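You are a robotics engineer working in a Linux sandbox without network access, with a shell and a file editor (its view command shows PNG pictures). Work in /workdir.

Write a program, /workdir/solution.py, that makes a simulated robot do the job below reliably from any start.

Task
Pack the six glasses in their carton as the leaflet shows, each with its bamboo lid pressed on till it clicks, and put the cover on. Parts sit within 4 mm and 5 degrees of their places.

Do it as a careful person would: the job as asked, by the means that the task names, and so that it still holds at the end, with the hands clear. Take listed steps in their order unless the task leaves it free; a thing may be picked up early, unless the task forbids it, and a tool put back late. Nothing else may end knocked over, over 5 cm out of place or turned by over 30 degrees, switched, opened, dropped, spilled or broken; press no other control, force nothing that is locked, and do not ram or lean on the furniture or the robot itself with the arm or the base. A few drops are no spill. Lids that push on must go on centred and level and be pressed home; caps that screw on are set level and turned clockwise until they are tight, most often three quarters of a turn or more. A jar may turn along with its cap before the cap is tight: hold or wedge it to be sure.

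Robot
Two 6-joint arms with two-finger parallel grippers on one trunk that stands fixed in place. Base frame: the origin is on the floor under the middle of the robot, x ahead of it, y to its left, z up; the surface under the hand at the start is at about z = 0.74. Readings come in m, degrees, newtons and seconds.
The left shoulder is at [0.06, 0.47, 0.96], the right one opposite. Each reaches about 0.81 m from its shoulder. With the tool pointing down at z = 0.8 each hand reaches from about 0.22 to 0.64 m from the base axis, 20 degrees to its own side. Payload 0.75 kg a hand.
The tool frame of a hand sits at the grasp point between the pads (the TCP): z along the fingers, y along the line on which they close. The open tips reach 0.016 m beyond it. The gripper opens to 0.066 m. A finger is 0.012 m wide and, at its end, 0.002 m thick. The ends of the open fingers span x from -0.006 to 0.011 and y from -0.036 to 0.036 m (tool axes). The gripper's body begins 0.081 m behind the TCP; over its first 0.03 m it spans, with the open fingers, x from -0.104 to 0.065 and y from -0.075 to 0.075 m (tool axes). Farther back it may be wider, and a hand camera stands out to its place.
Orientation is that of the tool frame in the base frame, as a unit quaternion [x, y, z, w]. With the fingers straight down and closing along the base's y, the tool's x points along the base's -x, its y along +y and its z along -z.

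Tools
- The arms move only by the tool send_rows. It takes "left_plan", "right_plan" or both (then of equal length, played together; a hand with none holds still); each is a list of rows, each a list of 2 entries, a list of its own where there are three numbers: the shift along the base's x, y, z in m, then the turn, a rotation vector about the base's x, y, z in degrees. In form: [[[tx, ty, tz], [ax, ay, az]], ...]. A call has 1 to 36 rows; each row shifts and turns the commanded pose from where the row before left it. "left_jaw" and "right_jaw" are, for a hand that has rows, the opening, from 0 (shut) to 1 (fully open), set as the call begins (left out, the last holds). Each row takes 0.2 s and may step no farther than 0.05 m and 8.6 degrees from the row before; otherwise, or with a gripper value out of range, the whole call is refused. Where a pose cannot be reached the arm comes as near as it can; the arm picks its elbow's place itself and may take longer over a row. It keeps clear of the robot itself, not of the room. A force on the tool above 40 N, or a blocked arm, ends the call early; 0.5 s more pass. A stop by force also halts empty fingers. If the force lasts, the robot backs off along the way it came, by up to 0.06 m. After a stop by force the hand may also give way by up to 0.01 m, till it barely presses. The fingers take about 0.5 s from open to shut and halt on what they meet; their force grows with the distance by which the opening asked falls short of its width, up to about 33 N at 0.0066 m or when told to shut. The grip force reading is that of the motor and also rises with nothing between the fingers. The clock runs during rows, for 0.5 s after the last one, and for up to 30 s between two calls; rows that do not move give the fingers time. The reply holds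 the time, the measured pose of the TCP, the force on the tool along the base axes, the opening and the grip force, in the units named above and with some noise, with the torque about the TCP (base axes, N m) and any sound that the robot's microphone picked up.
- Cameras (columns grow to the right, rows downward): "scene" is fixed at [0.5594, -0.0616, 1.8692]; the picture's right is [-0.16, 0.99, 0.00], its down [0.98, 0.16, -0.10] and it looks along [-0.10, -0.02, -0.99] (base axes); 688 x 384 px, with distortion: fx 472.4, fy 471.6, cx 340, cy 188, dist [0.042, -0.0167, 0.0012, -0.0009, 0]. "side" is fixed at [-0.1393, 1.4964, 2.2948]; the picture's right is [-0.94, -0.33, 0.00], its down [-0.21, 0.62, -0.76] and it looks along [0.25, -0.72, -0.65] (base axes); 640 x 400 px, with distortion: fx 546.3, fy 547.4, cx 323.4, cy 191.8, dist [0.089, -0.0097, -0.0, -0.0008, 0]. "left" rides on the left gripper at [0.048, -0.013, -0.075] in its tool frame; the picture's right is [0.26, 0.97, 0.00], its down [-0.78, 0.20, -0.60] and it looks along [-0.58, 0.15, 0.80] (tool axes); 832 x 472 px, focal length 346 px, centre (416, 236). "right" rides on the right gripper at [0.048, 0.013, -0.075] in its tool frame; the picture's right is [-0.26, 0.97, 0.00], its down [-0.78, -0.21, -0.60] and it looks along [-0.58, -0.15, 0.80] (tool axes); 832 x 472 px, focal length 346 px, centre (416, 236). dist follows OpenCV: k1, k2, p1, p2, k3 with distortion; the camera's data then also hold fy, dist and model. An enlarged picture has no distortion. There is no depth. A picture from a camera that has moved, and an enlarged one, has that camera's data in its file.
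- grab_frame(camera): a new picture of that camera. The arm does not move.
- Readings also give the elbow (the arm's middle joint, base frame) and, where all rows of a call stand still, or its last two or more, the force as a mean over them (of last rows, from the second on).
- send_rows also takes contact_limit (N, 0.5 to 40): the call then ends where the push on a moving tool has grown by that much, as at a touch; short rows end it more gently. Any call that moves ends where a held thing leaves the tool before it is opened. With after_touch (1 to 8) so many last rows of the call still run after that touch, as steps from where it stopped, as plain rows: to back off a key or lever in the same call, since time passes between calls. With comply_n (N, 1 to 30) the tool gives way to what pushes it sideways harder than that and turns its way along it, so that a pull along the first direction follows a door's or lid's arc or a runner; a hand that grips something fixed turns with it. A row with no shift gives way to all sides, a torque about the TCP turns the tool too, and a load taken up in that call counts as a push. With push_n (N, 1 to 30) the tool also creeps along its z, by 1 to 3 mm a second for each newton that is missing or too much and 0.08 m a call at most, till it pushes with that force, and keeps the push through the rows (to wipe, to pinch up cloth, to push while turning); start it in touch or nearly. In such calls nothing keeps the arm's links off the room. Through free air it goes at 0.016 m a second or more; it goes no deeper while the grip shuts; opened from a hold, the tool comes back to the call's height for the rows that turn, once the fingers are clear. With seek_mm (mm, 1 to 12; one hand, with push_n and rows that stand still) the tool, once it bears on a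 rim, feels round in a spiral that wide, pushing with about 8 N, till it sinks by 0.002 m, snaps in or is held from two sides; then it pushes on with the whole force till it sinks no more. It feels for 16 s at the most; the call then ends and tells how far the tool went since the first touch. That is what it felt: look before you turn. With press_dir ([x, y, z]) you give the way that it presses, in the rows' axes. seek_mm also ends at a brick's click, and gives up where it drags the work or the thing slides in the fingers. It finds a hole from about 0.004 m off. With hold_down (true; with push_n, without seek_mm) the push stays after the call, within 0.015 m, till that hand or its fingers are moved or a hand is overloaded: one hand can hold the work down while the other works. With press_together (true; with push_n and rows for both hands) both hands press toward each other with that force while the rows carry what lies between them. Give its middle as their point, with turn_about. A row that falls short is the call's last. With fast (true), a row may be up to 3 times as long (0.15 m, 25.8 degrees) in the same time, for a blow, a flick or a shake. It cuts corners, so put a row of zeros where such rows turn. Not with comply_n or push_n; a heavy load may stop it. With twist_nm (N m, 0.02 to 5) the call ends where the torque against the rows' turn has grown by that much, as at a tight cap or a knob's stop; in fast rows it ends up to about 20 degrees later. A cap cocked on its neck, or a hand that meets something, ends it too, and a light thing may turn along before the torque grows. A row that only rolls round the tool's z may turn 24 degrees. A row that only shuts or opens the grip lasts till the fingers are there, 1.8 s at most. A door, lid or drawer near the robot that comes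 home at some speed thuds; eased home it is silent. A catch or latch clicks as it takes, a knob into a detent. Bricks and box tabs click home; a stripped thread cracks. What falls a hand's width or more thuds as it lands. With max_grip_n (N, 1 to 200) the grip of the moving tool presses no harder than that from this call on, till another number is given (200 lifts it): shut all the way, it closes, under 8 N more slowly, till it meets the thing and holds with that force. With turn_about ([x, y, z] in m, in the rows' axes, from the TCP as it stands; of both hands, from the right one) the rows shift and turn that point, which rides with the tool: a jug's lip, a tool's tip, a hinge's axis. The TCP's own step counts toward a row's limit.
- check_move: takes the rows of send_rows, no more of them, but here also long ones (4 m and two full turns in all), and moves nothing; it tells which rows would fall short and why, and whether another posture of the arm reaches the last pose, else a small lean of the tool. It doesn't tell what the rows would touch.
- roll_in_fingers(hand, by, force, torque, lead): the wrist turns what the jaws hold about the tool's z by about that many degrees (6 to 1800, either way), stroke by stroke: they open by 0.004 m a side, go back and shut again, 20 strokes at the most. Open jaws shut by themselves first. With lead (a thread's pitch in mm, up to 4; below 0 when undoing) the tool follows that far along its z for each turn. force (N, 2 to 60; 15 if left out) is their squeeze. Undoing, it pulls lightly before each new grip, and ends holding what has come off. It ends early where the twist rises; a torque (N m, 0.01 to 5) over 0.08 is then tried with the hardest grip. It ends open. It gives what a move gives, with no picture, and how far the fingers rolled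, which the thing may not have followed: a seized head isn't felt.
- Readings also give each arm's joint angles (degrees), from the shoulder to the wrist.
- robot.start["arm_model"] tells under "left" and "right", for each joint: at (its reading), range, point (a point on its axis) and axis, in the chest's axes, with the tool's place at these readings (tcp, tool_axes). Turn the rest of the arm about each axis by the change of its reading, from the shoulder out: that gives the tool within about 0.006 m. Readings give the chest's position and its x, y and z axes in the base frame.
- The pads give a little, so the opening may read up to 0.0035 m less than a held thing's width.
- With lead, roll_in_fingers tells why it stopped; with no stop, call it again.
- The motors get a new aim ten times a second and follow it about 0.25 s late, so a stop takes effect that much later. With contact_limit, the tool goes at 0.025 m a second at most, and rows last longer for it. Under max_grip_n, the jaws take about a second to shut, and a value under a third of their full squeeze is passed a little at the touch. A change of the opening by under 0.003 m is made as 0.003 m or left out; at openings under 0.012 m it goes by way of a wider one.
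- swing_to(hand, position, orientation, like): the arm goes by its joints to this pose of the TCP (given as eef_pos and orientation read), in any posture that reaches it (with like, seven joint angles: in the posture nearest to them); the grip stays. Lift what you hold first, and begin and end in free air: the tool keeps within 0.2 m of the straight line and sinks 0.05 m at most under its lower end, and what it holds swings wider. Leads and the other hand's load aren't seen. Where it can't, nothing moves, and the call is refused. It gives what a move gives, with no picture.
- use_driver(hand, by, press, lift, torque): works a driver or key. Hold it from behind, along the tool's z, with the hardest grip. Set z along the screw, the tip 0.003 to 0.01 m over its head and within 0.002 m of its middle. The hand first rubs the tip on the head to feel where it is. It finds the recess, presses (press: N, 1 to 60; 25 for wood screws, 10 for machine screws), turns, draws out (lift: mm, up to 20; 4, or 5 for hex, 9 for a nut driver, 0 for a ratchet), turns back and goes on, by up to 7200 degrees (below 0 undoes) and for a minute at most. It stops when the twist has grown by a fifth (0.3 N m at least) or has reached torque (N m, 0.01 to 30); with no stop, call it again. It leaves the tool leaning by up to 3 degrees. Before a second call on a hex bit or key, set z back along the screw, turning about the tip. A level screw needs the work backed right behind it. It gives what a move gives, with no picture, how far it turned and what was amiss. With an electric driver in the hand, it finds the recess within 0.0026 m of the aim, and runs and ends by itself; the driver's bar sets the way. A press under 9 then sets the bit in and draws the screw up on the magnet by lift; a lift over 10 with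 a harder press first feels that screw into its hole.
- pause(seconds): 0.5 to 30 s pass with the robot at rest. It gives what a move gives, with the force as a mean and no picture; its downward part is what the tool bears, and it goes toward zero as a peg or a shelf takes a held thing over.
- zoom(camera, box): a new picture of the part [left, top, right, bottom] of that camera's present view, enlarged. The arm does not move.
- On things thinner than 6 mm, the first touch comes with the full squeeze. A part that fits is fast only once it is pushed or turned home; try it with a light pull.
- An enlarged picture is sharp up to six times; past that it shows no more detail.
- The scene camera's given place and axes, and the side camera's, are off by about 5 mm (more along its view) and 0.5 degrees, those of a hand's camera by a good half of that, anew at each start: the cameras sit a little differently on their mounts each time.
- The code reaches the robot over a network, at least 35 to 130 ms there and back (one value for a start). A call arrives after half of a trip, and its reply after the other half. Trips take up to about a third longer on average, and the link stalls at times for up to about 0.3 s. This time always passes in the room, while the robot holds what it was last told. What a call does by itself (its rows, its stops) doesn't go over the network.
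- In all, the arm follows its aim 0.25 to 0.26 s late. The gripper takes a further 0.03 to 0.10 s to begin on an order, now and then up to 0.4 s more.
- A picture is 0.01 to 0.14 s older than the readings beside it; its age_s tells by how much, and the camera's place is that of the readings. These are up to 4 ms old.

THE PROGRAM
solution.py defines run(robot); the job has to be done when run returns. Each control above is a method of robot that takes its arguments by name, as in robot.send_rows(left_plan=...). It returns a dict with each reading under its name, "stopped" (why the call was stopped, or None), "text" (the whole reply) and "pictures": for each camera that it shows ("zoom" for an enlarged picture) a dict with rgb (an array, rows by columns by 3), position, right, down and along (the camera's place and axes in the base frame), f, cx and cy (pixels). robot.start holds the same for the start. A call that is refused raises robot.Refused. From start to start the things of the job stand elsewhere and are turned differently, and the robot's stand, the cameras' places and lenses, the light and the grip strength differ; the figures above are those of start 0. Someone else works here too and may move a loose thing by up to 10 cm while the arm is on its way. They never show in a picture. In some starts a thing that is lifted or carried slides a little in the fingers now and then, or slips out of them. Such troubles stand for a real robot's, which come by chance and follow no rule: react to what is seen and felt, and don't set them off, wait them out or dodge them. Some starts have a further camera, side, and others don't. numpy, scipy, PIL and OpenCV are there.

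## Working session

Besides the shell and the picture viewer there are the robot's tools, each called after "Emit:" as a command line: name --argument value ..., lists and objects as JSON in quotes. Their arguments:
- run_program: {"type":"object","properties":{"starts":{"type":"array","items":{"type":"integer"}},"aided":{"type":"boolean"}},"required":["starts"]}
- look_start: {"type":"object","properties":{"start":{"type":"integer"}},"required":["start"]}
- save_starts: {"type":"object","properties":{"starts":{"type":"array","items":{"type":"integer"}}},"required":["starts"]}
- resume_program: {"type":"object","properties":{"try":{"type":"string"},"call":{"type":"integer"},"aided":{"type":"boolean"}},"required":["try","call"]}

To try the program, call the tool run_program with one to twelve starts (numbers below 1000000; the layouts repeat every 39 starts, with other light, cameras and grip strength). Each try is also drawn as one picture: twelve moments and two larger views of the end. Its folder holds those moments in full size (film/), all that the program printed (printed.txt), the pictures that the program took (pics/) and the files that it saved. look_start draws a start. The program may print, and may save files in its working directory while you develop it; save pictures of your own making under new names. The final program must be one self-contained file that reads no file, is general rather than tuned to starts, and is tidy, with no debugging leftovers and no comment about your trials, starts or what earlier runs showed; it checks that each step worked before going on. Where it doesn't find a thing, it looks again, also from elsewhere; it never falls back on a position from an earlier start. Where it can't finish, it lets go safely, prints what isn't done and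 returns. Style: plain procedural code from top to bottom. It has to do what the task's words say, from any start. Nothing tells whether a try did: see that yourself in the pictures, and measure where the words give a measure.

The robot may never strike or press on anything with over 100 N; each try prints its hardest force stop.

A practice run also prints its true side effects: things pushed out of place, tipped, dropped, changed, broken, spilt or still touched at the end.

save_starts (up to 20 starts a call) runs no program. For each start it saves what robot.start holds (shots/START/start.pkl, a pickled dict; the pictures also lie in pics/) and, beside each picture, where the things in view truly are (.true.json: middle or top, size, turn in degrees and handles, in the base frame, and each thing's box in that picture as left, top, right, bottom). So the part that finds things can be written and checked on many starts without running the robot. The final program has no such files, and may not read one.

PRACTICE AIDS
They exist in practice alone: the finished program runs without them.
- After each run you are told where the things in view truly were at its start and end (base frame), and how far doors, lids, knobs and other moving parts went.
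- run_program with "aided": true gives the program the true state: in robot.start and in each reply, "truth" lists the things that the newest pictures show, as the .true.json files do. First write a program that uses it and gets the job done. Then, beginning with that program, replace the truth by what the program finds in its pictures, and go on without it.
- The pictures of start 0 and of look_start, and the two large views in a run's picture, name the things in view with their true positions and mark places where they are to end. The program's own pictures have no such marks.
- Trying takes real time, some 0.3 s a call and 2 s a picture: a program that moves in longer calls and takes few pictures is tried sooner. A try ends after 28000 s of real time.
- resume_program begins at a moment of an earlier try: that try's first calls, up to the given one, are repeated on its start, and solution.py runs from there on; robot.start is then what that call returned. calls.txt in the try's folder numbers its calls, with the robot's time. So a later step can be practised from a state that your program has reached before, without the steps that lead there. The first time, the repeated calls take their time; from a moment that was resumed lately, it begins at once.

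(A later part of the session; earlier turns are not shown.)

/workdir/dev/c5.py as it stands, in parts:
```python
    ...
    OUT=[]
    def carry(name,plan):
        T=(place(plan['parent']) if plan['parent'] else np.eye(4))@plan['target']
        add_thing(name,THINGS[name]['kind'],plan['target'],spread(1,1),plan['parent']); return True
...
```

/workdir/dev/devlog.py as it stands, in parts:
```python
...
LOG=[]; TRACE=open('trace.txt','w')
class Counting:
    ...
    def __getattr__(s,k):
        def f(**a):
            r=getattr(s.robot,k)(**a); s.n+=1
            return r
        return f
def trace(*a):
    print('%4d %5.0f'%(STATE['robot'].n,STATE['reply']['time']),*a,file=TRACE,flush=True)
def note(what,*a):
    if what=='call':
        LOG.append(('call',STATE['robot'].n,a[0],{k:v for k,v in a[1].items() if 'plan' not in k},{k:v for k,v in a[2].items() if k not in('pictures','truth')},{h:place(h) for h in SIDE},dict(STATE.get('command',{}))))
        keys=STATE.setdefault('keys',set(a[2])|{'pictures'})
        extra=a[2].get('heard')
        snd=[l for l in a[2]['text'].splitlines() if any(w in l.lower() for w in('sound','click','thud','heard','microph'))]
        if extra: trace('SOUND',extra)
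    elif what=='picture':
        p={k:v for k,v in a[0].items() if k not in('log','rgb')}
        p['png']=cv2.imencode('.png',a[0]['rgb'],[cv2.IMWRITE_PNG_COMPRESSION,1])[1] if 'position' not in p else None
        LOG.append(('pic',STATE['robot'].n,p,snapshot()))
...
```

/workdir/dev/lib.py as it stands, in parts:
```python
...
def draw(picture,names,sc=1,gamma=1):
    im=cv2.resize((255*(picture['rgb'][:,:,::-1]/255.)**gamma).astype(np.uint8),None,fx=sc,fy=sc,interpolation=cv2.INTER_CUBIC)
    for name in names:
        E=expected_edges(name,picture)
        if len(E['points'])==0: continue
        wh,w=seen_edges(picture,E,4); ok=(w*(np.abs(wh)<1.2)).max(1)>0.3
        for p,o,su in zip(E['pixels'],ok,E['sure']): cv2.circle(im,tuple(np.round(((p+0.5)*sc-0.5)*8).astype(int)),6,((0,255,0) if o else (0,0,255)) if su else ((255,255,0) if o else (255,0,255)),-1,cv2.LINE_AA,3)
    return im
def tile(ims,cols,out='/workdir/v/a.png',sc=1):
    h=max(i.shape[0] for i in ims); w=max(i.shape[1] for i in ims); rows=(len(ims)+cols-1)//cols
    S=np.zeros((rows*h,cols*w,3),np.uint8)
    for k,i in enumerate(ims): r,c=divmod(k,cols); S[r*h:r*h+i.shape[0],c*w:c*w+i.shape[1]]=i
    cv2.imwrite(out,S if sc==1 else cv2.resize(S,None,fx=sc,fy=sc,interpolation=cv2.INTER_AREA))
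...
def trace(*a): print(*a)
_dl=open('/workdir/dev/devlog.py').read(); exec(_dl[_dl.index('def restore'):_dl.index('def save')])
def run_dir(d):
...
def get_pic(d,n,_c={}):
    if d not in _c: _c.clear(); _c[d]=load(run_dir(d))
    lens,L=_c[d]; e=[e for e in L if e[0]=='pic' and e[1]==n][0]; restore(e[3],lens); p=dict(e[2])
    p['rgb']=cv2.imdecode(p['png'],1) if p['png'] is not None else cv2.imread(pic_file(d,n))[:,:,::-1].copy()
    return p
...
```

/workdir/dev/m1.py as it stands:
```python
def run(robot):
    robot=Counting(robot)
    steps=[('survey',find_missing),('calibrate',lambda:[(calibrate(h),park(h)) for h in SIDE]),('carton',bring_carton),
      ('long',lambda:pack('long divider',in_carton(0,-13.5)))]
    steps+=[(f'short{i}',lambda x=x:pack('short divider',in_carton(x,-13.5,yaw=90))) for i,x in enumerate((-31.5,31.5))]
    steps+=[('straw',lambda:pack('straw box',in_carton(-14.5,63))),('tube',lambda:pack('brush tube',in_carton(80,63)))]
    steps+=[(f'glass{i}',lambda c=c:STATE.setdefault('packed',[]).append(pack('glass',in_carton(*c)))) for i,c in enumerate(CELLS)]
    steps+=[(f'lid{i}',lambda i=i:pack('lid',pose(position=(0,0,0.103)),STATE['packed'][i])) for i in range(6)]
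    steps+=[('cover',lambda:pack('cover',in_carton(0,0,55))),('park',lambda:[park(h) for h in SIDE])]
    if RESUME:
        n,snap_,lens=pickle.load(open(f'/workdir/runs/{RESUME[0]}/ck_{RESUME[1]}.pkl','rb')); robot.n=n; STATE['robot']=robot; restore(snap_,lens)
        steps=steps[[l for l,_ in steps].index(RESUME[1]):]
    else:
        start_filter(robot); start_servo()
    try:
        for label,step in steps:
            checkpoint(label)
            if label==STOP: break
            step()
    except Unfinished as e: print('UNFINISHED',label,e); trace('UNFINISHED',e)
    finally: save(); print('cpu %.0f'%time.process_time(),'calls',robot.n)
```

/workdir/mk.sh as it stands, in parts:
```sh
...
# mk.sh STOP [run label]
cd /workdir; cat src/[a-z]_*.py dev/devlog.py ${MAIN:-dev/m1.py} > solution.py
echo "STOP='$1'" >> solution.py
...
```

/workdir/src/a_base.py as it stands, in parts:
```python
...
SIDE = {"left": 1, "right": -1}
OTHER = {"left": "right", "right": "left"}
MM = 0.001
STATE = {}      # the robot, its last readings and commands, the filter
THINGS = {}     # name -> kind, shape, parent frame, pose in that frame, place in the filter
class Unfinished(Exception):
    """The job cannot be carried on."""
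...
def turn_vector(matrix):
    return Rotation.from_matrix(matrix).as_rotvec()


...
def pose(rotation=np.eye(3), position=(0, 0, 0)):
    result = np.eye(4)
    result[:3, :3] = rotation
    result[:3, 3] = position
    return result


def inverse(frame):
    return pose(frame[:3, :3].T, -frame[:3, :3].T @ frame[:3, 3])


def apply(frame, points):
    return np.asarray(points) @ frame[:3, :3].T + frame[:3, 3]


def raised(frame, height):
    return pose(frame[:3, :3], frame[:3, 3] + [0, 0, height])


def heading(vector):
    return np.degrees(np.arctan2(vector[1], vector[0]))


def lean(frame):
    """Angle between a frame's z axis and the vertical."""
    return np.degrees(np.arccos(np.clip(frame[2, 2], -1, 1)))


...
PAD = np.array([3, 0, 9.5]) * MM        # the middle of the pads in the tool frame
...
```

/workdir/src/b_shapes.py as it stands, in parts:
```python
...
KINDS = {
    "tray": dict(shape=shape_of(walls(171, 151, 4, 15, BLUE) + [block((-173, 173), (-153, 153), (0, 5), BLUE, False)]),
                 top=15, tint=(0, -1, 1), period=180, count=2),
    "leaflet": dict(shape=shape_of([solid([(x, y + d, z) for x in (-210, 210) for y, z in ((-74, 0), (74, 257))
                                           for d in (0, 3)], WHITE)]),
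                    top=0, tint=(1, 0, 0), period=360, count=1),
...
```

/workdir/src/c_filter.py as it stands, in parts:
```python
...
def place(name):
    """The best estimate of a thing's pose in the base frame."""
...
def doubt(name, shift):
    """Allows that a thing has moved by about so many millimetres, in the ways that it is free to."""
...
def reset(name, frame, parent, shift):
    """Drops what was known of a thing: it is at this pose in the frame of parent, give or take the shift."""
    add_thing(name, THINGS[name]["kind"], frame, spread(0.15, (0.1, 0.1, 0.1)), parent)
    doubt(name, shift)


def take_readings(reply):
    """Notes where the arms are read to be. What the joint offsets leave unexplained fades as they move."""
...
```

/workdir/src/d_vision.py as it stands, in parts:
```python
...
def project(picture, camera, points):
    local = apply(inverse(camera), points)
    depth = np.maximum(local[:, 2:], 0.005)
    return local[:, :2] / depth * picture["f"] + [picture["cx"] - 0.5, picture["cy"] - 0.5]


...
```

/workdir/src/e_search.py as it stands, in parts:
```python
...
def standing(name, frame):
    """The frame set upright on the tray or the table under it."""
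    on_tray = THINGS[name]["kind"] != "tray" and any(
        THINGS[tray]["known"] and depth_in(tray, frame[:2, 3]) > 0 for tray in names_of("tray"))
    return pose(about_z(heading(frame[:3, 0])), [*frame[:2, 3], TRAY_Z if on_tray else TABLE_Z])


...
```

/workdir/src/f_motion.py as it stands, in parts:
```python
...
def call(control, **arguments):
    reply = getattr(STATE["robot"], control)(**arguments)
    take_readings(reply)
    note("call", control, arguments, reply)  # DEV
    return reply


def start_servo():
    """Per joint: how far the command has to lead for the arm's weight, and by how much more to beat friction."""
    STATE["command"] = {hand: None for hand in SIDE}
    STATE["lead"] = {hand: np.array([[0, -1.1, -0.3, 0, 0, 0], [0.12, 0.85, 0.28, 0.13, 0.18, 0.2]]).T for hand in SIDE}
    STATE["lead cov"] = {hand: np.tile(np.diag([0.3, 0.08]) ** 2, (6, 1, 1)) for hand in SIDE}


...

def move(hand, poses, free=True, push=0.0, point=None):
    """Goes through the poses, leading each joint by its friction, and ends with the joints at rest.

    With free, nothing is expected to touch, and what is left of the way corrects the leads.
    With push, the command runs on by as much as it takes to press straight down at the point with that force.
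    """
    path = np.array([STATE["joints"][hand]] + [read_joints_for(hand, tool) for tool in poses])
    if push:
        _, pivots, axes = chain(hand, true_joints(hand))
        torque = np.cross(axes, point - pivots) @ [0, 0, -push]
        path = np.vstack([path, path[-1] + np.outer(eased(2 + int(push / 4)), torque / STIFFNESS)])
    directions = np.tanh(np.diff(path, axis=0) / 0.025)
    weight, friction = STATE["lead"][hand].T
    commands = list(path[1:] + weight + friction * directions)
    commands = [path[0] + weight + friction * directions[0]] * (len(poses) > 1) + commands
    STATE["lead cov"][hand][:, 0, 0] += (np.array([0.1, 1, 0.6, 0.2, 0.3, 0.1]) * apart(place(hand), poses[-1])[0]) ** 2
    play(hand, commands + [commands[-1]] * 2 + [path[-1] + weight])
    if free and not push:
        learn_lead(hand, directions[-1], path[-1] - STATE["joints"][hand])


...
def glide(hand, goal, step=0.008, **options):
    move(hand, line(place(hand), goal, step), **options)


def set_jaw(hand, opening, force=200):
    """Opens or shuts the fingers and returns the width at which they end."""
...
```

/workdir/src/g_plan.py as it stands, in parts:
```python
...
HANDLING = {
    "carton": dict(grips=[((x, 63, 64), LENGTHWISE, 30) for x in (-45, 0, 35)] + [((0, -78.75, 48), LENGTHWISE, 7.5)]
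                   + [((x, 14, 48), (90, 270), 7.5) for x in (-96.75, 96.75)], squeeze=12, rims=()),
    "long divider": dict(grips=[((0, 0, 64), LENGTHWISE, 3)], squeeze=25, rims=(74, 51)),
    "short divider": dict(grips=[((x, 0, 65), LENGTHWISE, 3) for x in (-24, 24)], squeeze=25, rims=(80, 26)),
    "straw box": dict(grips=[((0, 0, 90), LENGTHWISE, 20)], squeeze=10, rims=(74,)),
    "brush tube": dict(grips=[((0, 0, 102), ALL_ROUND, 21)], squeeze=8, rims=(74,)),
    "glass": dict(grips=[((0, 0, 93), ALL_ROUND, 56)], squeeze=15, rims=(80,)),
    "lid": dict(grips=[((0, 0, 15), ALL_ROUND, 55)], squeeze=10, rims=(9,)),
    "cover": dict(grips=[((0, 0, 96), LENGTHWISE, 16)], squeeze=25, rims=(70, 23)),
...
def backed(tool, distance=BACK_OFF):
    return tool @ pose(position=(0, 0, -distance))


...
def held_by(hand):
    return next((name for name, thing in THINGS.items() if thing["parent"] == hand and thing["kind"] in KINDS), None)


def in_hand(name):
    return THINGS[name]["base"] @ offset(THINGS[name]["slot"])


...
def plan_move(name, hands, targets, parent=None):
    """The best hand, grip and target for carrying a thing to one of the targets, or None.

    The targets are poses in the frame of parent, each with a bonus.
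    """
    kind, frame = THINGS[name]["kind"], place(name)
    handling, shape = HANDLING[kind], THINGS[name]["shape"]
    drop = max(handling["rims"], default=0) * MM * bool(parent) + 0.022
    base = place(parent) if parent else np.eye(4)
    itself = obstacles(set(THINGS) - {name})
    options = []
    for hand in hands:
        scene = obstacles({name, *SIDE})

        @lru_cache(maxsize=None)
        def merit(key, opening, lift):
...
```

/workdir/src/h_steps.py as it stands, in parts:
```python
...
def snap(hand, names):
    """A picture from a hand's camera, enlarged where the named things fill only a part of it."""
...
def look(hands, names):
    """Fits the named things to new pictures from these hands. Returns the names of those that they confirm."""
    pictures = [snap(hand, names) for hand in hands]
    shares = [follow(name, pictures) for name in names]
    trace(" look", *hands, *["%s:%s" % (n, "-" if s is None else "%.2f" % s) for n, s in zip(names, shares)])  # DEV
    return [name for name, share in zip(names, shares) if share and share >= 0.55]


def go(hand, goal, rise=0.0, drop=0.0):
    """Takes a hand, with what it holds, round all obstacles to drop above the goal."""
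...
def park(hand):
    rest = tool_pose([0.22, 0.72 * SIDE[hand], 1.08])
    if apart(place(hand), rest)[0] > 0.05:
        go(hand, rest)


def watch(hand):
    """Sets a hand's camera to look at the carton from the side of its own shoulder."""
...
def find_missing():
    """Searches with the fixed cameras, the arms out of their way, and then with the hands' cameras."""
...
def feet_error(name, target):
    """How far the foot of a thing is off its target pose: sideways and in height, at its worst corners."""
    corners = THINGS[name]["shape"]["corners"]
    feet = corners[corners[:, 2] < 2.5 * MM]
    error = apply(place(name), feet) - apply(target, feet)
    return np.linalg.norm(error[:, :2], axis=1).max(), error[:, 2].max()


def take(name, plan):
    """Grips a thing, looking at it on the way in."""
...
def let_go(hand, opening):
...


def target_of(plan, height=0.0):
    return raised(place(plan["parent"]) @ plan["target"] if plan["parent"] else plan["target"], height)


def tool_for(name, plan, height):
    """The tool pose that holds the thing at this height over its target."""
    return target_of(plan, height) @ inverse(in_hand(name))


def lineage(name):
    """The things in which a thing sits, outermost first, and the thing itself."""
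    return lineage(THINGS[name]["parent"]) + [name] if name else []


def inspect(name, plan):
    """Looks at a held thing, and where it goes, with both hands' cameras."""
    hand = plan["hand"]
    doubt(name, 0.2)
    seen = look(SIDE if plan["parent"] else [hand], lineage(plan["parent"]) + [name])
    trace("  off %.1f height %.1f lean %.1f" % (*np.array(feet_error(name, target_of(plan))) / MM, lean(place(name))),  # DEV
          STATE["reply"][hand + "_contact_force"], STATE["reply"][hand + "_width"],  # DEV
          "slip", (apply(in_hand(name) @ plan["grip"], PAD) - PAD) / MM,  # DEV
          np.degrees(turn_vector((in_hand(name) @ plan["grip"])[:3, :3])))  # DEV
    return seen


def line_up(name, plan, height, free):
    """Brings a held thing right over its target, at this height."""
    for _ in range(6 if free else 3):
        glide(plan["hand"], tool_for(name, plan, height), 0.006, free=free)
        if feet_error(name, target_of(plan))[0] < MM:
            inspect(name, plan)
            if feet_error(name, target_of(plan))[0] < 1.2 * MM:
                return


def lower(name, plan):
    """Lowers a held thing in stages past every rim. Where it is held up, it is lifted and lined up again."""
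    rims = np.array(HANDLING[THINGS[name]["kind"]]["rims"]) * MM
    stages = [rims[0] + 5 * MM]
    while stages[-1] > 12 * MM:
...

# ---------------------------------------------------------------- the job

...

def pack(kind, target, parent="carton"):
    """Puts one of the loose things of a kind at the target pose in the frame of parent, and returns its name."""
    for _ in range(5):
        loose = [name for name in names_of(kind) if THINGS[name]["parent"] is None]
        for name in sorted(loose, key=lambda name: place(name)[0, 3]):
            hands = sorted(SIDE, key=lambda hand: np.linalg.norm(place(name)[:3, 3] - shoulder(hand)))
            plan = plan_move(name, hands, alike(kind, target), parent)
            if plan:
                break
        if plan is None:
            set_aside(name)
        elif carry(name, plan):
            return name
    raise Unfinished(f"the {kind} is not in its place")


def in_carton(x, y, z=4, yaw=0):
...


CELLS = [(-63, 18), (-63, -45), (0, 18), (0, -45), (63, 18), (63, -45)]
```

View /workdir/v/a.png

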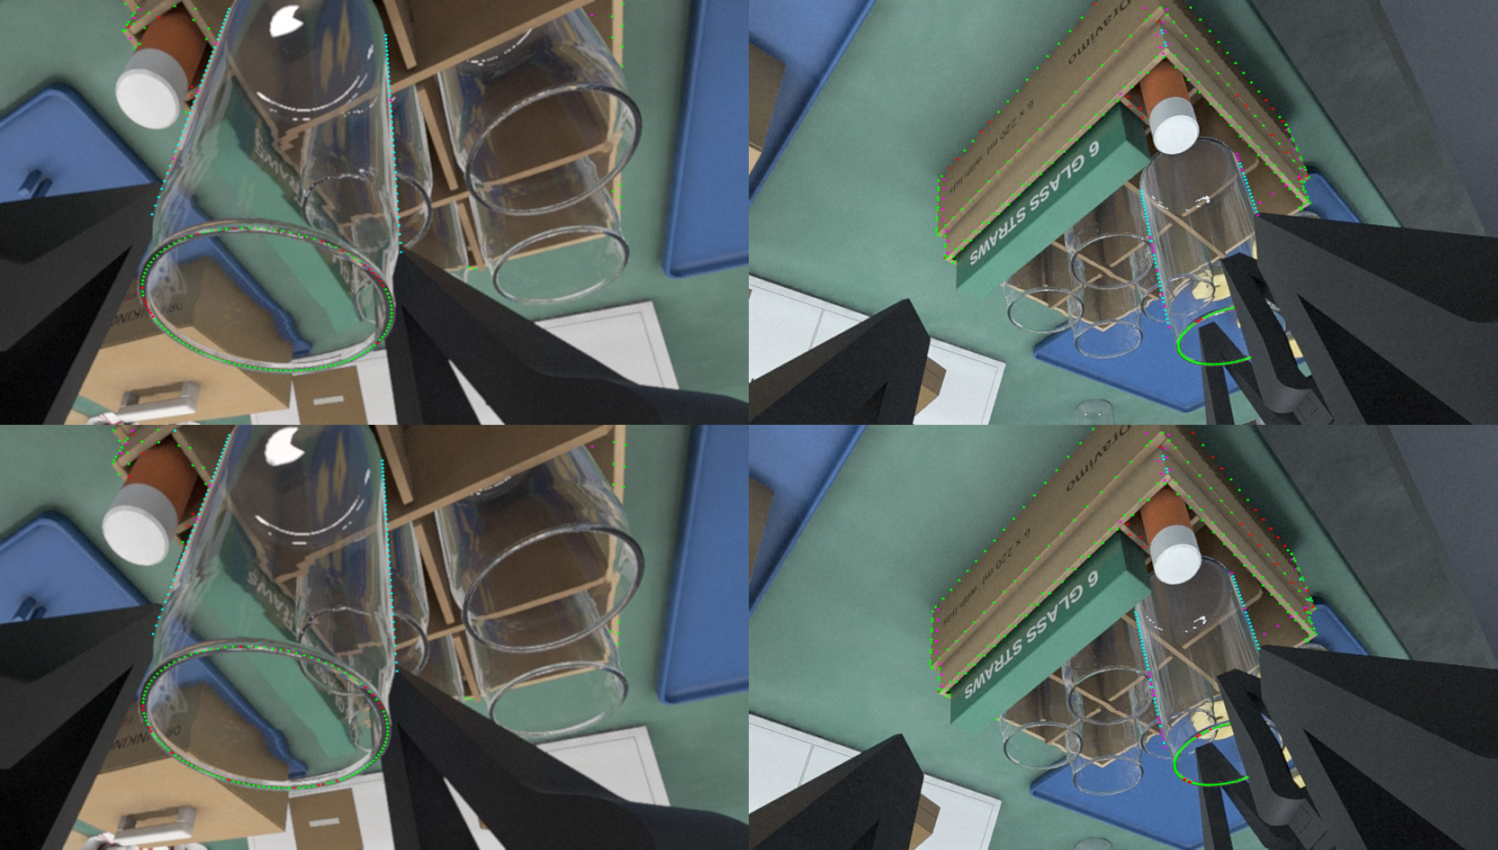

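```bash
cd /workdir/dev; cat > t.py <<'EOF'
from lib import *
def wire(p,im,sc,names):
    cam=place(p['camera'])
    for n,col in names:
        E=THINGS[n]['shape']['edges'][:,:3]
        if THINGS[n]['kind']=='glass':
            a=np.radians(np.arange(0,360,4)); E=np.vstack([np.c_[r*np.cos(a),r*np.sin(a),z+0*a] for r,z in((28,2),(25.5,111))])*MM
        else: E=E[E[:,2]>KINDS[THINGS[n]['kind']]['top']*MM-1e-4]
        for u in project(p,cam,apply(place(n),E)): cv2.circle(im,tuple(np.round(((u+0.5)*sc-0.5)*8).astype(int)),8,col,-1,cv2.LINE_AA,3)
ims=[]
for n in (494,495):
    p=get_pic('017_start7',n); im=draw(p,[],sc=2,gamma=0.6)
    wire(p,im,2,[(k,(0,255,255) if k=='glass 4' else (0,0,255) if k=='carton' else (255,255,0)) for k,t in THINGS.items() if t['parent'] in('carton','left') and t['kind'] in KINDS or k=='carton'])
    ims.append(im[:640,200:1500])
tile(ims,1)
EOF
python3 t.py
```

```text
(no output)
```

View /workdir/v/a.png

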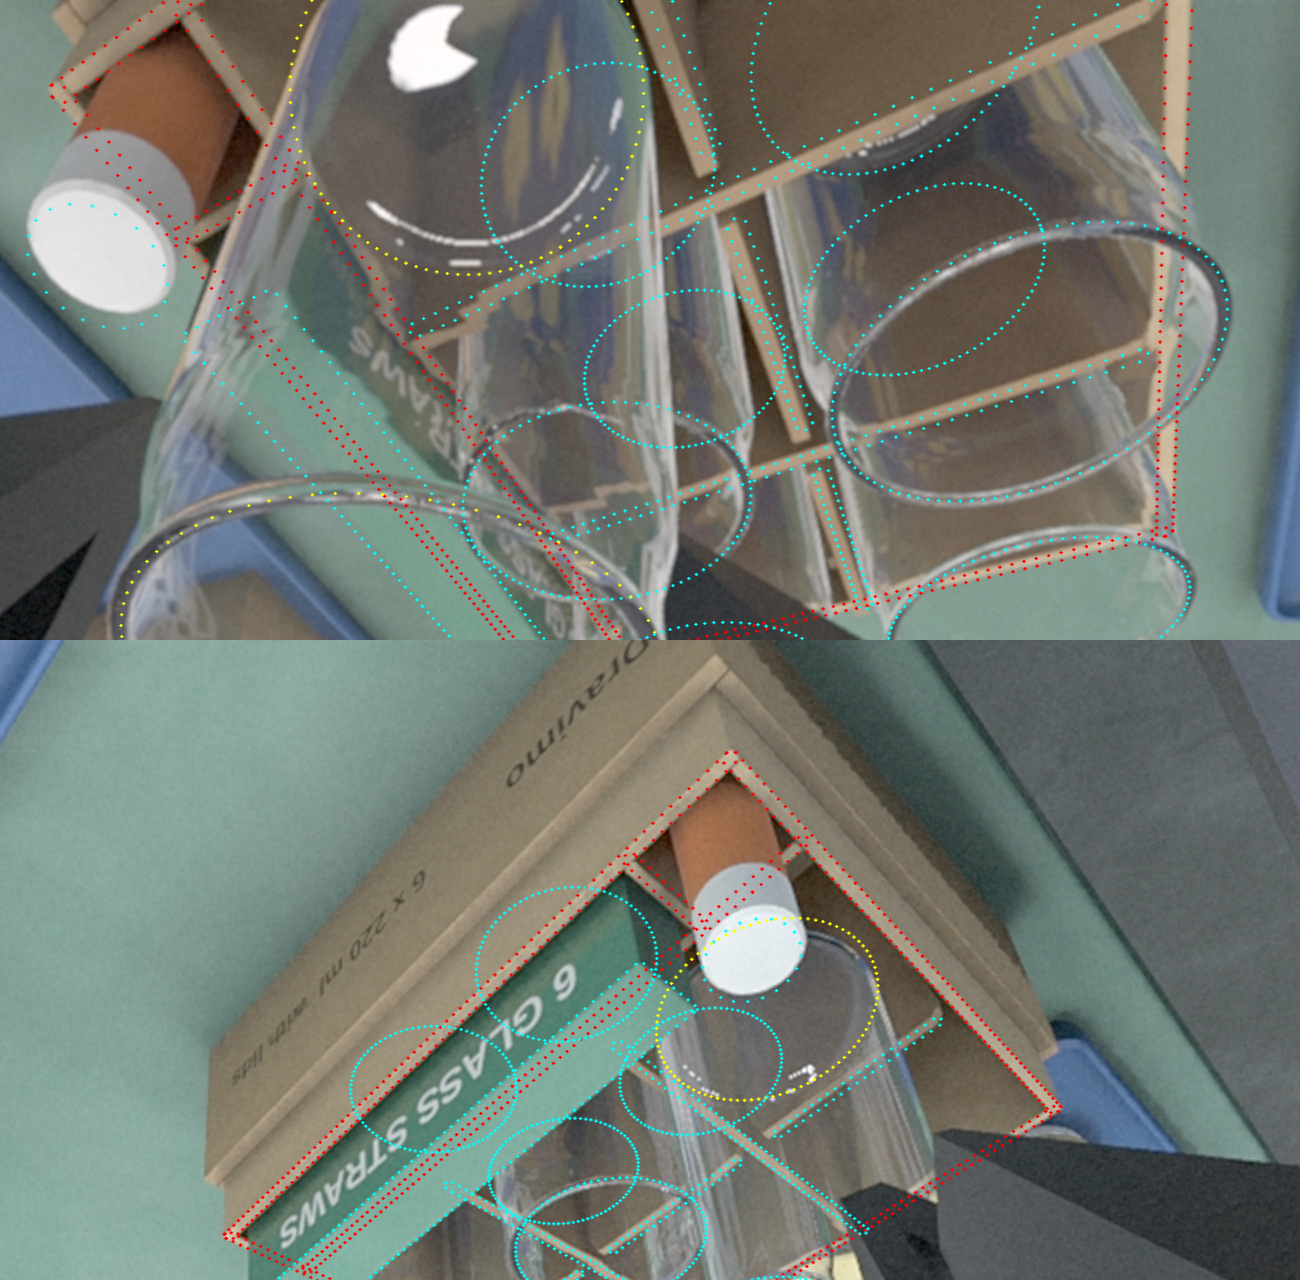

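```bash
cd /workdir/dev; cat > t.py <<'EOF'
from lib import *
p=get_pic('017_start7',494)
for k,t in THINGS.items():
    if t['parent'] in('carton','left') and t['kind'] in KINDS:
        T=inverse(place('carton'))@place(k); print(k,T[:3,3]*1e3,'top',apply(T,(0,0,KINDS[t['kind']]['top']*MM))*1e3,'yaw %.1f'%heading(T[:3,0]))
ims=[]
for n in (489,492,495,520):
    p=get_pic('017_start7',n); cam=place(p['camera']); X=apply(place('carton'),(0.063,0.018,0.09)); c=project(p,cam,X[None])[0]; r=p['f']/np.linalg.norm(X-cam[:3,3])*0.055
    im=draw(p,[],gamma=0.6); M=np.array([[300/r,0,300-c[0]*300/r],[0,300/r,300-c[1]*300/r]])
    im=cv2.warpAffine(im,M,(600,600),flags=cv2.INTER_CUBIC)[::-1,::-1].copy()
    cv2.putText(im,'%d'%n,(5,22),0,0.7,(0,255,255),2); ims.append(im)
for n in (519,):
    ims.append(cv2.resize(draw(get_pic('017_start7',n),[],gamma=0.6)[:300,100:400],None,fx=2,fy=2,interpolation=cv2.INTER_CUBIC))
p=get_pic('017_start28',321) if 0 else get_pic('016_start28',321); ims.append(cv2.resize(draw(p,[],gamma=0.7)[100:250,400:550],None,fx=4,fy=4,interpolation=cv2.INTER_CUBIC))
tile(ims,3)
EOF
python3 t.py
```

```text
long divider [  0.684 -15.136   3.825] top [  0.693 -14.257  83.82 ] yaw -0.1
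short divider 1 [-32.185 -12.977   4.333] top [-32.433 -12.879  84.333] yaw 90.3
short divider 2 [ 32.092 -12.954   4.312] top [ 31.806 -13.029  84.312] yaw 90.0
straw box [-15.329  63.762   3.866] top [-15.194  62.218 103.854] yaw -0.0
brush tube [82.447 65.558  6.431] top [ 81.824  64.482 118.424] yaw -14.7
glass 2 [-62.828 -43.812   4.566] top [-63.114 -43.78  115.566] yaw -75.0
glass 3 [ 1.335 19.458  4.422] top [  1.231  19.33  115.422] yaw 74.2
glass 4 [60.428 18.579 78.331] top [ 61.051  18.207 189.329] yaw 165.2
glass 5 [  0.864 -47.034   4.064] top [  1.376 -46.228 115.06 ] yaw -75.2
glass 6 [-62.897  18.906   4.547] top [-62.755  19.023 115.546] yaw -150.0
```

View /workdir/v/a.png

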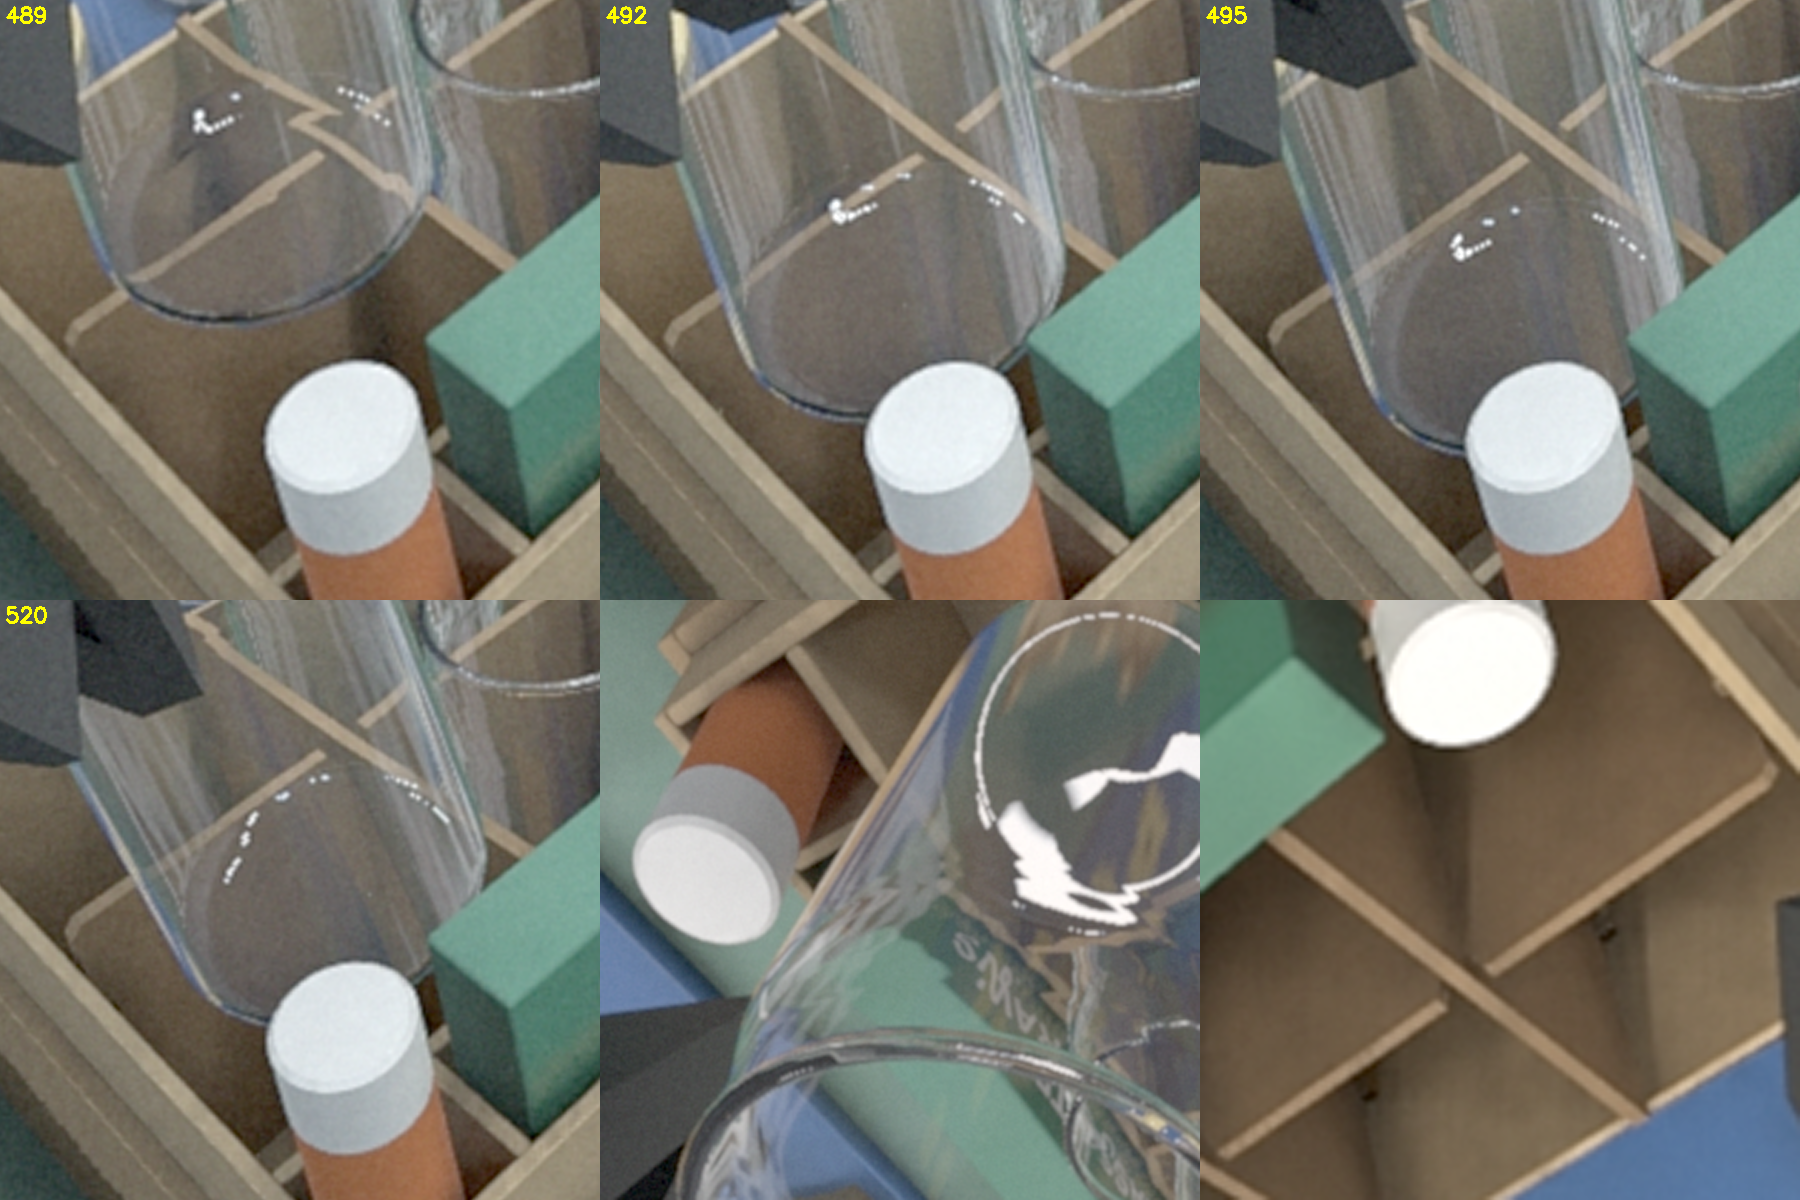

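```bash
cd /workdir; python3 - <<'EOF'
p='src/f_motion.py'; s=open(p).read()
s=s.replace('''    take_readings(reply)
    note("call", control, arguments, reply)  # DEV
    return reply
''','''    take_readings(reply)
    STATE["clicks"] += any(sound in str(reply.get("heard")) for sound in ("snap", "click"))
    note("call", control, arguments, reply)  # DEV
    return reply
''')
s=s.replace('''    """Per joint: how far the command''','''    """Per joint: how far the command''').replace('''    STATE["command"] = {hand: None for hand in SIDE}
''','''    STATE["command"], STATE["clicks"] = {hand: None for hand in SIDE}, 0
''')
s=s.replace('''def move(hand, poses, free=True, push=0.0, point=None):
    """Goes through the poses, leading each joint by its friction, and ends with the joints at rest.

    With free, nothing is expected to touch, and what is left of the way corrects the leads.
''','''def resistance(hand):
    """The upward force on a hand, as the motors feel it."""
    return STATE["reply"][hand + "_contact_force"][2]


def move(hand, poses, push=0.0, point=None):
    """Goes through the poses, leading each joint by its friction, and ends with the joints at rest.

    Where nothing holds the hand up, what is left of the way corrects the leads.
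''')
s=s.replace('''    if free and not push:
''','''    note("move", hand, path[0], path[-1], directions[-1], STATE["lead"][hand].copy(), STATE["joints"][hand], push,  # DEV
         held_by(hand), STATE["reply"][hand + "_contact_force"])  # DEV
    if not push and resistance(hand) < 1.8:
''')
open(p,'w').write(s)

p='dev/devlog.py'; s=open(p).read()
s=s.replace("    elif what=='picture':","    elif what=='move': LOG.append(('move',STATE['robot'].n)+a)\n    elif what=='picture':")
s=s.replace("""        extra=a[2].get('heard')
""","""        extra=None
""").replace("""r=getattr(s.robot,k)(**a); s.n+=1
""","""r=getattr(s.robot,k)(**a); s.n+=1
            if r.get('heard'): trace('SOUND',k,r['heard'])
""")
open(p,'w').write(s)

p='src/g_plan.py'; s=open(p).read()
s=s.replace('squeeze=15, rims=(80,))','squeeze=20, rims=(75, 69))').replace('squeeze=10, rims=(9,))','squeeze=16, rims=(9,))')
s=s.replace('''* MM * bool(parent) + 0.022''','''* MM * bool(parent) + 0.025''')
open(p,'w').write(s)

p='src/h_steps.py'; s=open(p).read()
a=s.index('def target_of('); b=s.index('# ---------------------------------------------------------------- the job')
s=s[:a]+'''def target_of(plan, height=0.0):
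    """The pose at this height over the place to which a plan leads, moved aside by the plan's present aim."""
    base = place(plan["parent"]) if plan["parent"] else np.eye(4)
    return raised(base @ pose(position=(*plan["aim"], 0)) @ plan["target"], height)


def tool_for(name, plan, height):
    """The tool pose that holds the thing at this height over its target."""
    return target_of(plan, height) @ inverse(in_hand(name))


def lineage(name):
    """The things in which a thing sits, outermost first, and the thing itself."""
    return lineage(THINGS[name]["parent"]) + [name] if name else []


def inspect(name, plan):
    """Looks at a held thing and, with both hands' cameras, at what it goes into."""
    hand = plan["hand"]
    doubt(name, 0.2)
    seen = look(SIDE if plan["parent"] else [hand], lineage(plan["parent"]) + [name])
    trace("  off %.1f height %.1f lean %.1f" % (*np.array(feet_error(name, target_of(plan))) / MM, lean(place(name))),  # DEV
          "Fz", resistance(hand), "slip", (apply(in_hand(name) @ plan["grip"], PAD) - PAD) / MM,  # DEV
          np.degrees(turn_vector((in_hand(name) @ plan["grip"])[:3, :3])))  # DEV
    return seen


def line_up(name, plan, height, tries):
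    """Brings a held thing right over its target, at this height."""
    for _ in range(tries):
        glide(plan["hand"], tool_for(name, plan, height), 0.005)
        if feet_error(name, target_of(plan))[0] < MM:
            inspect(name, plan)
            if feet_error(name, target_of(plan))[0] < 1.2 * MM:
                return


def lower(name, plan, berth):
    """Lowers a held thing in short steps past every rim, the first of them with a berth to one side.

    Where it is held up, it is lifted off, lined up again and tried a little to the side.
    """
    hand, stops = plan["hand"], [(rim + 4) * MM for rim in HANDLING[THINGS[name]["kind"]]["rims"]]
    sidesteps = [(0, 0), (0, 0), (1, 1), (-1, -1), (1, -1), (-1, 1), (2, 0), (-2, 0), (0, 2), (0, -2)]
    level, stalls = stops[0], 0
    for _ in range(60):
        plan["aim"] = (np.array(sidesteps[0]) * 1.2 + np.array(berth) * (level >= stops[0])) * MM
        if level in stops:
            line_up(name, plan, level, 6 if level == stops[0] else 3)
        height = feet_error(name, target_of(plan))[1]
        if height < 7 * MM:
            plan["aim"] = np.zeros(2)
            return
        passing = any(abs(height - stop) < 5 * MM for stop in stops) or level in stops
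        level = max(height - (9 if passing or stalls else 14) * MM, 3 * MM, *(stop for stop in stops if stop < min(level, height - 2 * MM)))
        glide(hand, tool_for(name, plan, level), 0.004)
        if passing:
            inspect(name, plan)
        reached = feet_error(name, target_of(plan))[1]
        stalls = stalls + 1 + (resistance(hand) > 3) if reached - level > max(3.5 * MM, 0.5 * (height - level)) else 0
        if stalls: trace("  stall", stalls, "%.1f to %.1f reached %.1f" % (height / MM, level / MM, reached / MM), resistance(hand))  # DEV
        if stalls >= 2:
            sidesteps.pop(0)
            if not sidesteps:
                break
            level, stalls = min([stop for stop in stops if stop > reached + MM], default=stops[0]), 0
            glide(hand, raised(place(hand), max(level - reached, 0) + 2 * MM), 0.005)
            doubt(name, 1)
            inspect(name, plan)
        elif stalls:
            level = reached
    raise Unfinished(f"the {name} does not go in")


def put(name, plan, berth):
    """Carries a held thing to its target, sets it down and lets go."""
    hand, parent = plan["hand"], plan["parent"]
    glide(hand, raised(place(hand), 0.035))
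    look([hand], [name])
    go(hand, tool_for(name, plan, 0), drop=plan["drop"])
    inspect(name, plan)
    if parent:
        lower(name, plan, berth)
    else:
        glide(hand, tool_for(name, plan, 5 * MM))
    for force in (1.5, 4, 8) if parent else (1.5,):
        glide(hand, tool_for(name, plan, 0), 0.004, push=force, point=place(name)[:3, 3])
        trace("  push", force, np.array(feet_error(name, target_of(plan))) / MM, resistance(hand))  # DEV
        if feet_error(name, target_of(plan))[1] < 2.5 * MM:
            break
    inspect(name, plan)
    if parent:
        reset(name, inverse(place(parent)) @ place(name), parent, 1.5)
    else:
        reset(name, standing(name, place(name)), None, 2)
    let_go(hand, plan["narrow"])
    set_jaw(hand, 0.066)
    look(SIDE if parent else [hand], lineage(name))
    trace("placed", name, "off %.1f height %.1f lean %.1f" % (*np.array(feet_error(name, target_of(plan))) / MM, lean(place(name))))  # DEV


def press_home(lid, plan):
    """Presses on the middle of a lid with the fingertips, harder each time. Returns whether it has clicked."""
    hand, clicks = plan["hand"], STATE["clicks"]
    rotation, top = (target_of(plan) @ plan["grip"])[:3, :3], apply(place(lid), (0, 0, KINDS["lid"]["top"] * MM))
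    touch = pose(rotation, top - rotation @ np.array([8 if plan["tilt"] else 3, 0, 15.5]) * MM)
    set_jaw(hand, 0.02)
    glide(hand, raised(touch, 0.012))
    glide(hand, raised(touch, 0.005))
    for force in (13, 21, 28, 34):
        glide(hand, touch, 0.004, push=force, point=top)
        trace("  press", force, ((inverse(touch) @ place(hand))[:3, 3] / MM).round(1), STATE["reply"][hand + "_contact_force"])  # DEV
        snap(OTHER[hand], [lid])  # DEV
        if STATE["clicks"] > clicks:
            break
    glide(hand, raised(touch, 0.04))
    return STATE["clicks"] > clicks


def carry(name, plan, berth=(0, 0)):
    """Makes a planned move. If the thing is not found or is lost, searches for it and returns False."""
    hand = plan["hand"]
    plan["aim"] = np.zeros(2)
    if plan["parent"]:
        watch(OTHER[hand])
    else:
        park(OTHER[hand])
    try:
        take(name, plan)
        put(name, plan, berth)
        return True
    except Mishap as mishap:
        trace("MISHAP", mishap, STATE["reply"][hand + "_width"])  # DEV
        if held_by(hand) and "left the tool" not in str(mishap):
            raise Unfinished(str(mishap))
    if held_by(hand):
        THINGS[name].update(parent=None, known=False)
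        set_jaw(hand, 0.066)
        glide(hand, backed(place(hand), 0.04))
    THINGS[name].update(parent=None, known=False)
    find_missing()
    return False


'''+s[b:]
s=s.replace('def pack(kind, target, parent="carton"):','def pack(kind, target, parent="carton", berth=(0, 0)):')
s=s.replace('''        elif carry(name, plan):
            return name
''','''        elif carry(name, plan, berth):
            if kind == "lid" and not press_home(name, plan):
                trace("NO CLICK")  # DEV
            return name
''')
s=s.replace("CELLS = [(-63, 18), (-63, -45), (0, 18), (0, -45), (63, 18), (63, -45)]","CELLS = [(0, 18), (0, -45), (-63, 18), (-63, -45), (63, 18), (63, -45)]")
open(p,'w').write(s)
p='dev/m1.py'; s=open(p).read()
s=s.replace("pack('glass',in_carton(*c))","pack('glass',in_carton(*c),berth=1.5*np.sign(c))")
open(p,'w').write(s)
p='dev/c5.py'; s=open(p).read()
s=s.replace("def carry(name,plan):","G['press_home']=lambda *a:True\n    def carry(name,plan,berth=0):")
open(p,'w').write(s)
EOF
grep -n "free=" src/*.py; nproc; cd dev; time (seq 0 38 | xargs -P 4 -n 10 python3 c5.py > ../v/c5.txt); grep -c . ../v/c5.txt; grep FAIL ../v/c5.txt; sort -n ../v/c5.txt | head -8 | cut -c1-260
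```

```text
2
39
0  [ 0.35 -0.08] 12s caR0/6.5 | loR0/1.8 shR0/1.7 shR10/1.7 stR0/1.8 brR0/1.8 glL20/0.9 glL10/1.1 FAIL the glass 5 cannot be moved
10  [ 0.4  -0.05] 13s caR0/7.3 | loR10/1.7 shR10/1.7 shR10/1.7 stR0/1.7 brR0/1.8 glL20/0.9 glL10/1.1 glL20/1.6 glL30/1.3 glL30/1.4 glL30/1.4 glL20/1.4 FAIL the glass is not in its place
34  [0.4 0. ] 9s liL0/1.5 caL20/7.4 | loR20/1.3 shR20/1.6 shR10/1.7 stR0/1.7 brR0/1.8 glL10/1.1 glL0/1.3 FAIL the glass 6 cannot be moved
23  [0.41 0.01] 13s caR30/5.4 caR0/4.7 | loR20/1.1 shR20/1.4 shR10/1.7 stR0/1.7 brR0/1.8 glL10/1.1 glL0/1.3 glL20/1.6 glL10/1.7 glL20/1.6 glL20/1.6 glL10/1.7 FAIL the glass is not in its place
35  [0.4  0.01] 8s caR10/7.9 | loR20/1.0 shR20/1.5 shR10/1.7 stR0/1.5 brR0/1.8 glL10/1.1 glL0/1.3 glL40/0.1 glL20/1.6 FAIL the glass 4 cannot be moved
24  [ 0.35 -0.06] 14s caR0/8.7 | loR0/1.7 shR10/1.7 shR10/1.8 stR0/1.8 brR0/1.8 glL20/0.9 glL0/1.3 glL30/1.1 glL20/1.6 glL20/1.5 glL20/1.5 glL20/1.6 FAIL the glass is not in its place
5  [ 0.41 -0.08] 12s liL20/1.1 caR10/9.1 | loR0/1.7 shR10/1.7 shR10/1.8 stR0/1.7 brR0/1.8 glL30/0.6 glL20/0.9 glL50/-0. glL30/1.1 glL30/1.3 glL20/1.6 glL20/1.5 FAIL the glass is not in its place
15  [ 0.4  -0.06] 12s caR10/9.0 | loR0/1.7 shR10/1.7 shR10/1.7 stR0/1.7 brR0/1.8 glL30/0.7 glL10/1.1 glL50/-0. glL10/1.7 glL30/1.2 glL20/1.5 glL20/1.5 FAIL the glass is not in its place
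6  [ 0.45 -0.07] 10s caR0/4.7 caR0/7.1 | loR10/1.6 shR20/1.6 shR10/1.7 stR10/1.7 brR0/1.8 glL40/0.6 glL20/0.9 glL30/1.4 glL30/1.1 glL40/0.4 glL30/1.2 glL30/1.2 FAIL the glass is not in its place
26  [ 0.41 -0.03] 14s caR20/7.9 | loR10/1.6 shR10/1.7 shR10/1.7 stR0/1.7 brR0/1.8 glL20/0.9 glL10/1.1 glL10/1.7 glL20/1.6 glL10/1.7 glL30/1.4 glL10/1.7 FAIL the glass is not in its place
27  [ 0.45 -0.  ] 11s caR10/6.5 | loR30/0.8 shR30/1.0 shR20/1.6 stR10/1.6 brR0/1.8 glL20/0.9 glL10/1.1 glL20/1.6 glL30/1.4 glL30/1.4 glL30/1.4 glL30/1.4 FAIL the glass is not in its place
8  [0.4  0.01] 15s caR0/6.2 | loR20/1.1 shR20/1.5 shR10/1.7 stR0/1.7 brR0/1.8 glL10/1.1 glL0/1.3 glL10/1.7 glL20/1.6 glL10/1.7 glL10/1.7 glL10/1.7 FAIL the glass is not in its place
19  [ 0.35 -0.07] 13s caR0/6.9 | loR0/1.7 shR10/1.7 shR10/1.8 stR0/1.8 brR0/1.8 glL20/0.9 glL10/1.1 glL50/-0. glL20/1.6 glL20/1.6 glL20/1.6 glL20/1.6 FAIL the glass is not in its place
37  [0.4  0.01] 53s caR0/7.1 | loR20/1.1 shR20/1.4 shR10/1.7 stR0/1.7 brR0/1.8 glL10/1.1 glL0/1.3 glL10/1.7 glL10/1.7 glL10/1.7 glL10/1.7 glL10/1.7 FAIL the glass is not in its place
38  [ 0.35 -0.03] 0s FAIL the lid 3 cannot be moved
29  [ 0.4  -0.04] 8s caR0/9.3 | loR10/1.7 shR10/1.7 shR10/1.7 stR0/1.7 brR0/1.8 glL20/0.9 glL10/1.1 glL50/-0. glL10/1.7 glL30/1.4 glL20/1.6 glL20/1.6 FAIL the glass is not in its place
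0  [ 0.35 -0.08] 12s caR0/6.5 | loR0/1.8 shR0/1.7 shR10/1.7 stR0/1.8 brR0/1.8 glL20/0.9 glL10/1.1 FAIL the glass 5 cannot be moved
1  [ 0.36 -0.05] 13s caR0/8.3 | loR0/1.7 shR10/1.7 shR10/1.8 stR0/1.8 brR0/1.8 glL20/0.9 glL0/1.3 glL60/-0. glL10/0.7 glL20/0.8 glL20/1.2 liL10/0.7 liL0/0.7 liL20/0.5 liL10/0.7 liL10/0.7 liL0/0.8 coR0/1.8
2  [0.32 0.01] 14s liL0/1.7 caR10/11. | loR10/1.7 shR10/1.7 shR10/1.7 stR0/1.7 brR0/1.8 glL0/1.3 glL0/1.3 glL30/0.6 glL0/1.3 glL20/0.8 glL40/0.2 liL0/0.7 liL10/0.7 liL10/0.7 liL0/0.8 liL0/0.8 liL0/0.8 coR10/1.7
3  [0.35 0.01] 9s caL10/8.8 | loR20/1.5 shR10/1.7 shR10/1.7 stR0/1.7 brR0/1.8 glL0/1.3 glL0/1.3 glL10/0.5 glL0/1.3 glL20/0.8 glL30/0.5 liL0/0.7 liL0/0.7 liL10/0.7 liL0/0.7 liL0/0.8 liL0/0.8 coR20/1.6
4  [0.35 0.01] 9s caR0/7.3 | loR20/1.6 shR10/1.7 shR10/1.7 stR0/1.7 brR0/1.8 glL0/1.3 glL0/1.3 glL10/0.5 glL10/1.2 glL20/0.8 glL30/0.5 liL0/0.7 liL0/0.8 liL10/0.7 liL0/0.8 liL0/0.8 liL0/0.8 coR20/1.6
5  [ 0.41 -0.08] 12s liL20/1.1 caR10/9.1 | loR0/1.7 shR10/1.7 shR10/1.8 stR0/1.7 brR0/1.8 glL30/0.6 glL20/0.9 glL50/-0. glL30/1.1 glL30/1.3 glL20/1.6 glL20/1.5 FAIL the glass is not in its place
6  [ 0.45 -0.07] 10s caR0/4.7 caR0/7.1 | loR10/1.6 shR20/1.6 shR10/1.7 stR10/1.7 brR0/1.8 glL40/0.6 glL20/0.9 glL30/1.4 glL30/1.1 glL40/0.4 glL30/1.2 glL30/1.2 FAIL the glass is not in its place
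7  [0.35 0.01] 7s caR0/6.8 | loR20/1.6 shR10/1.7 shR10/1.7 stR0/1.7 brR0/1.8 glL0/1.3 glL0/1.3 glL10/0.5 glL0/1.3 glL20/0.8 glL20/1.2 liL0/0.7 liL0/0.7 liL10/0.7 liL0/0.7 liL0/0.8 liL0/0.8 coR20/1.6
real	1m58.100s
user	3m51.272s
sys	0m0.391s
```

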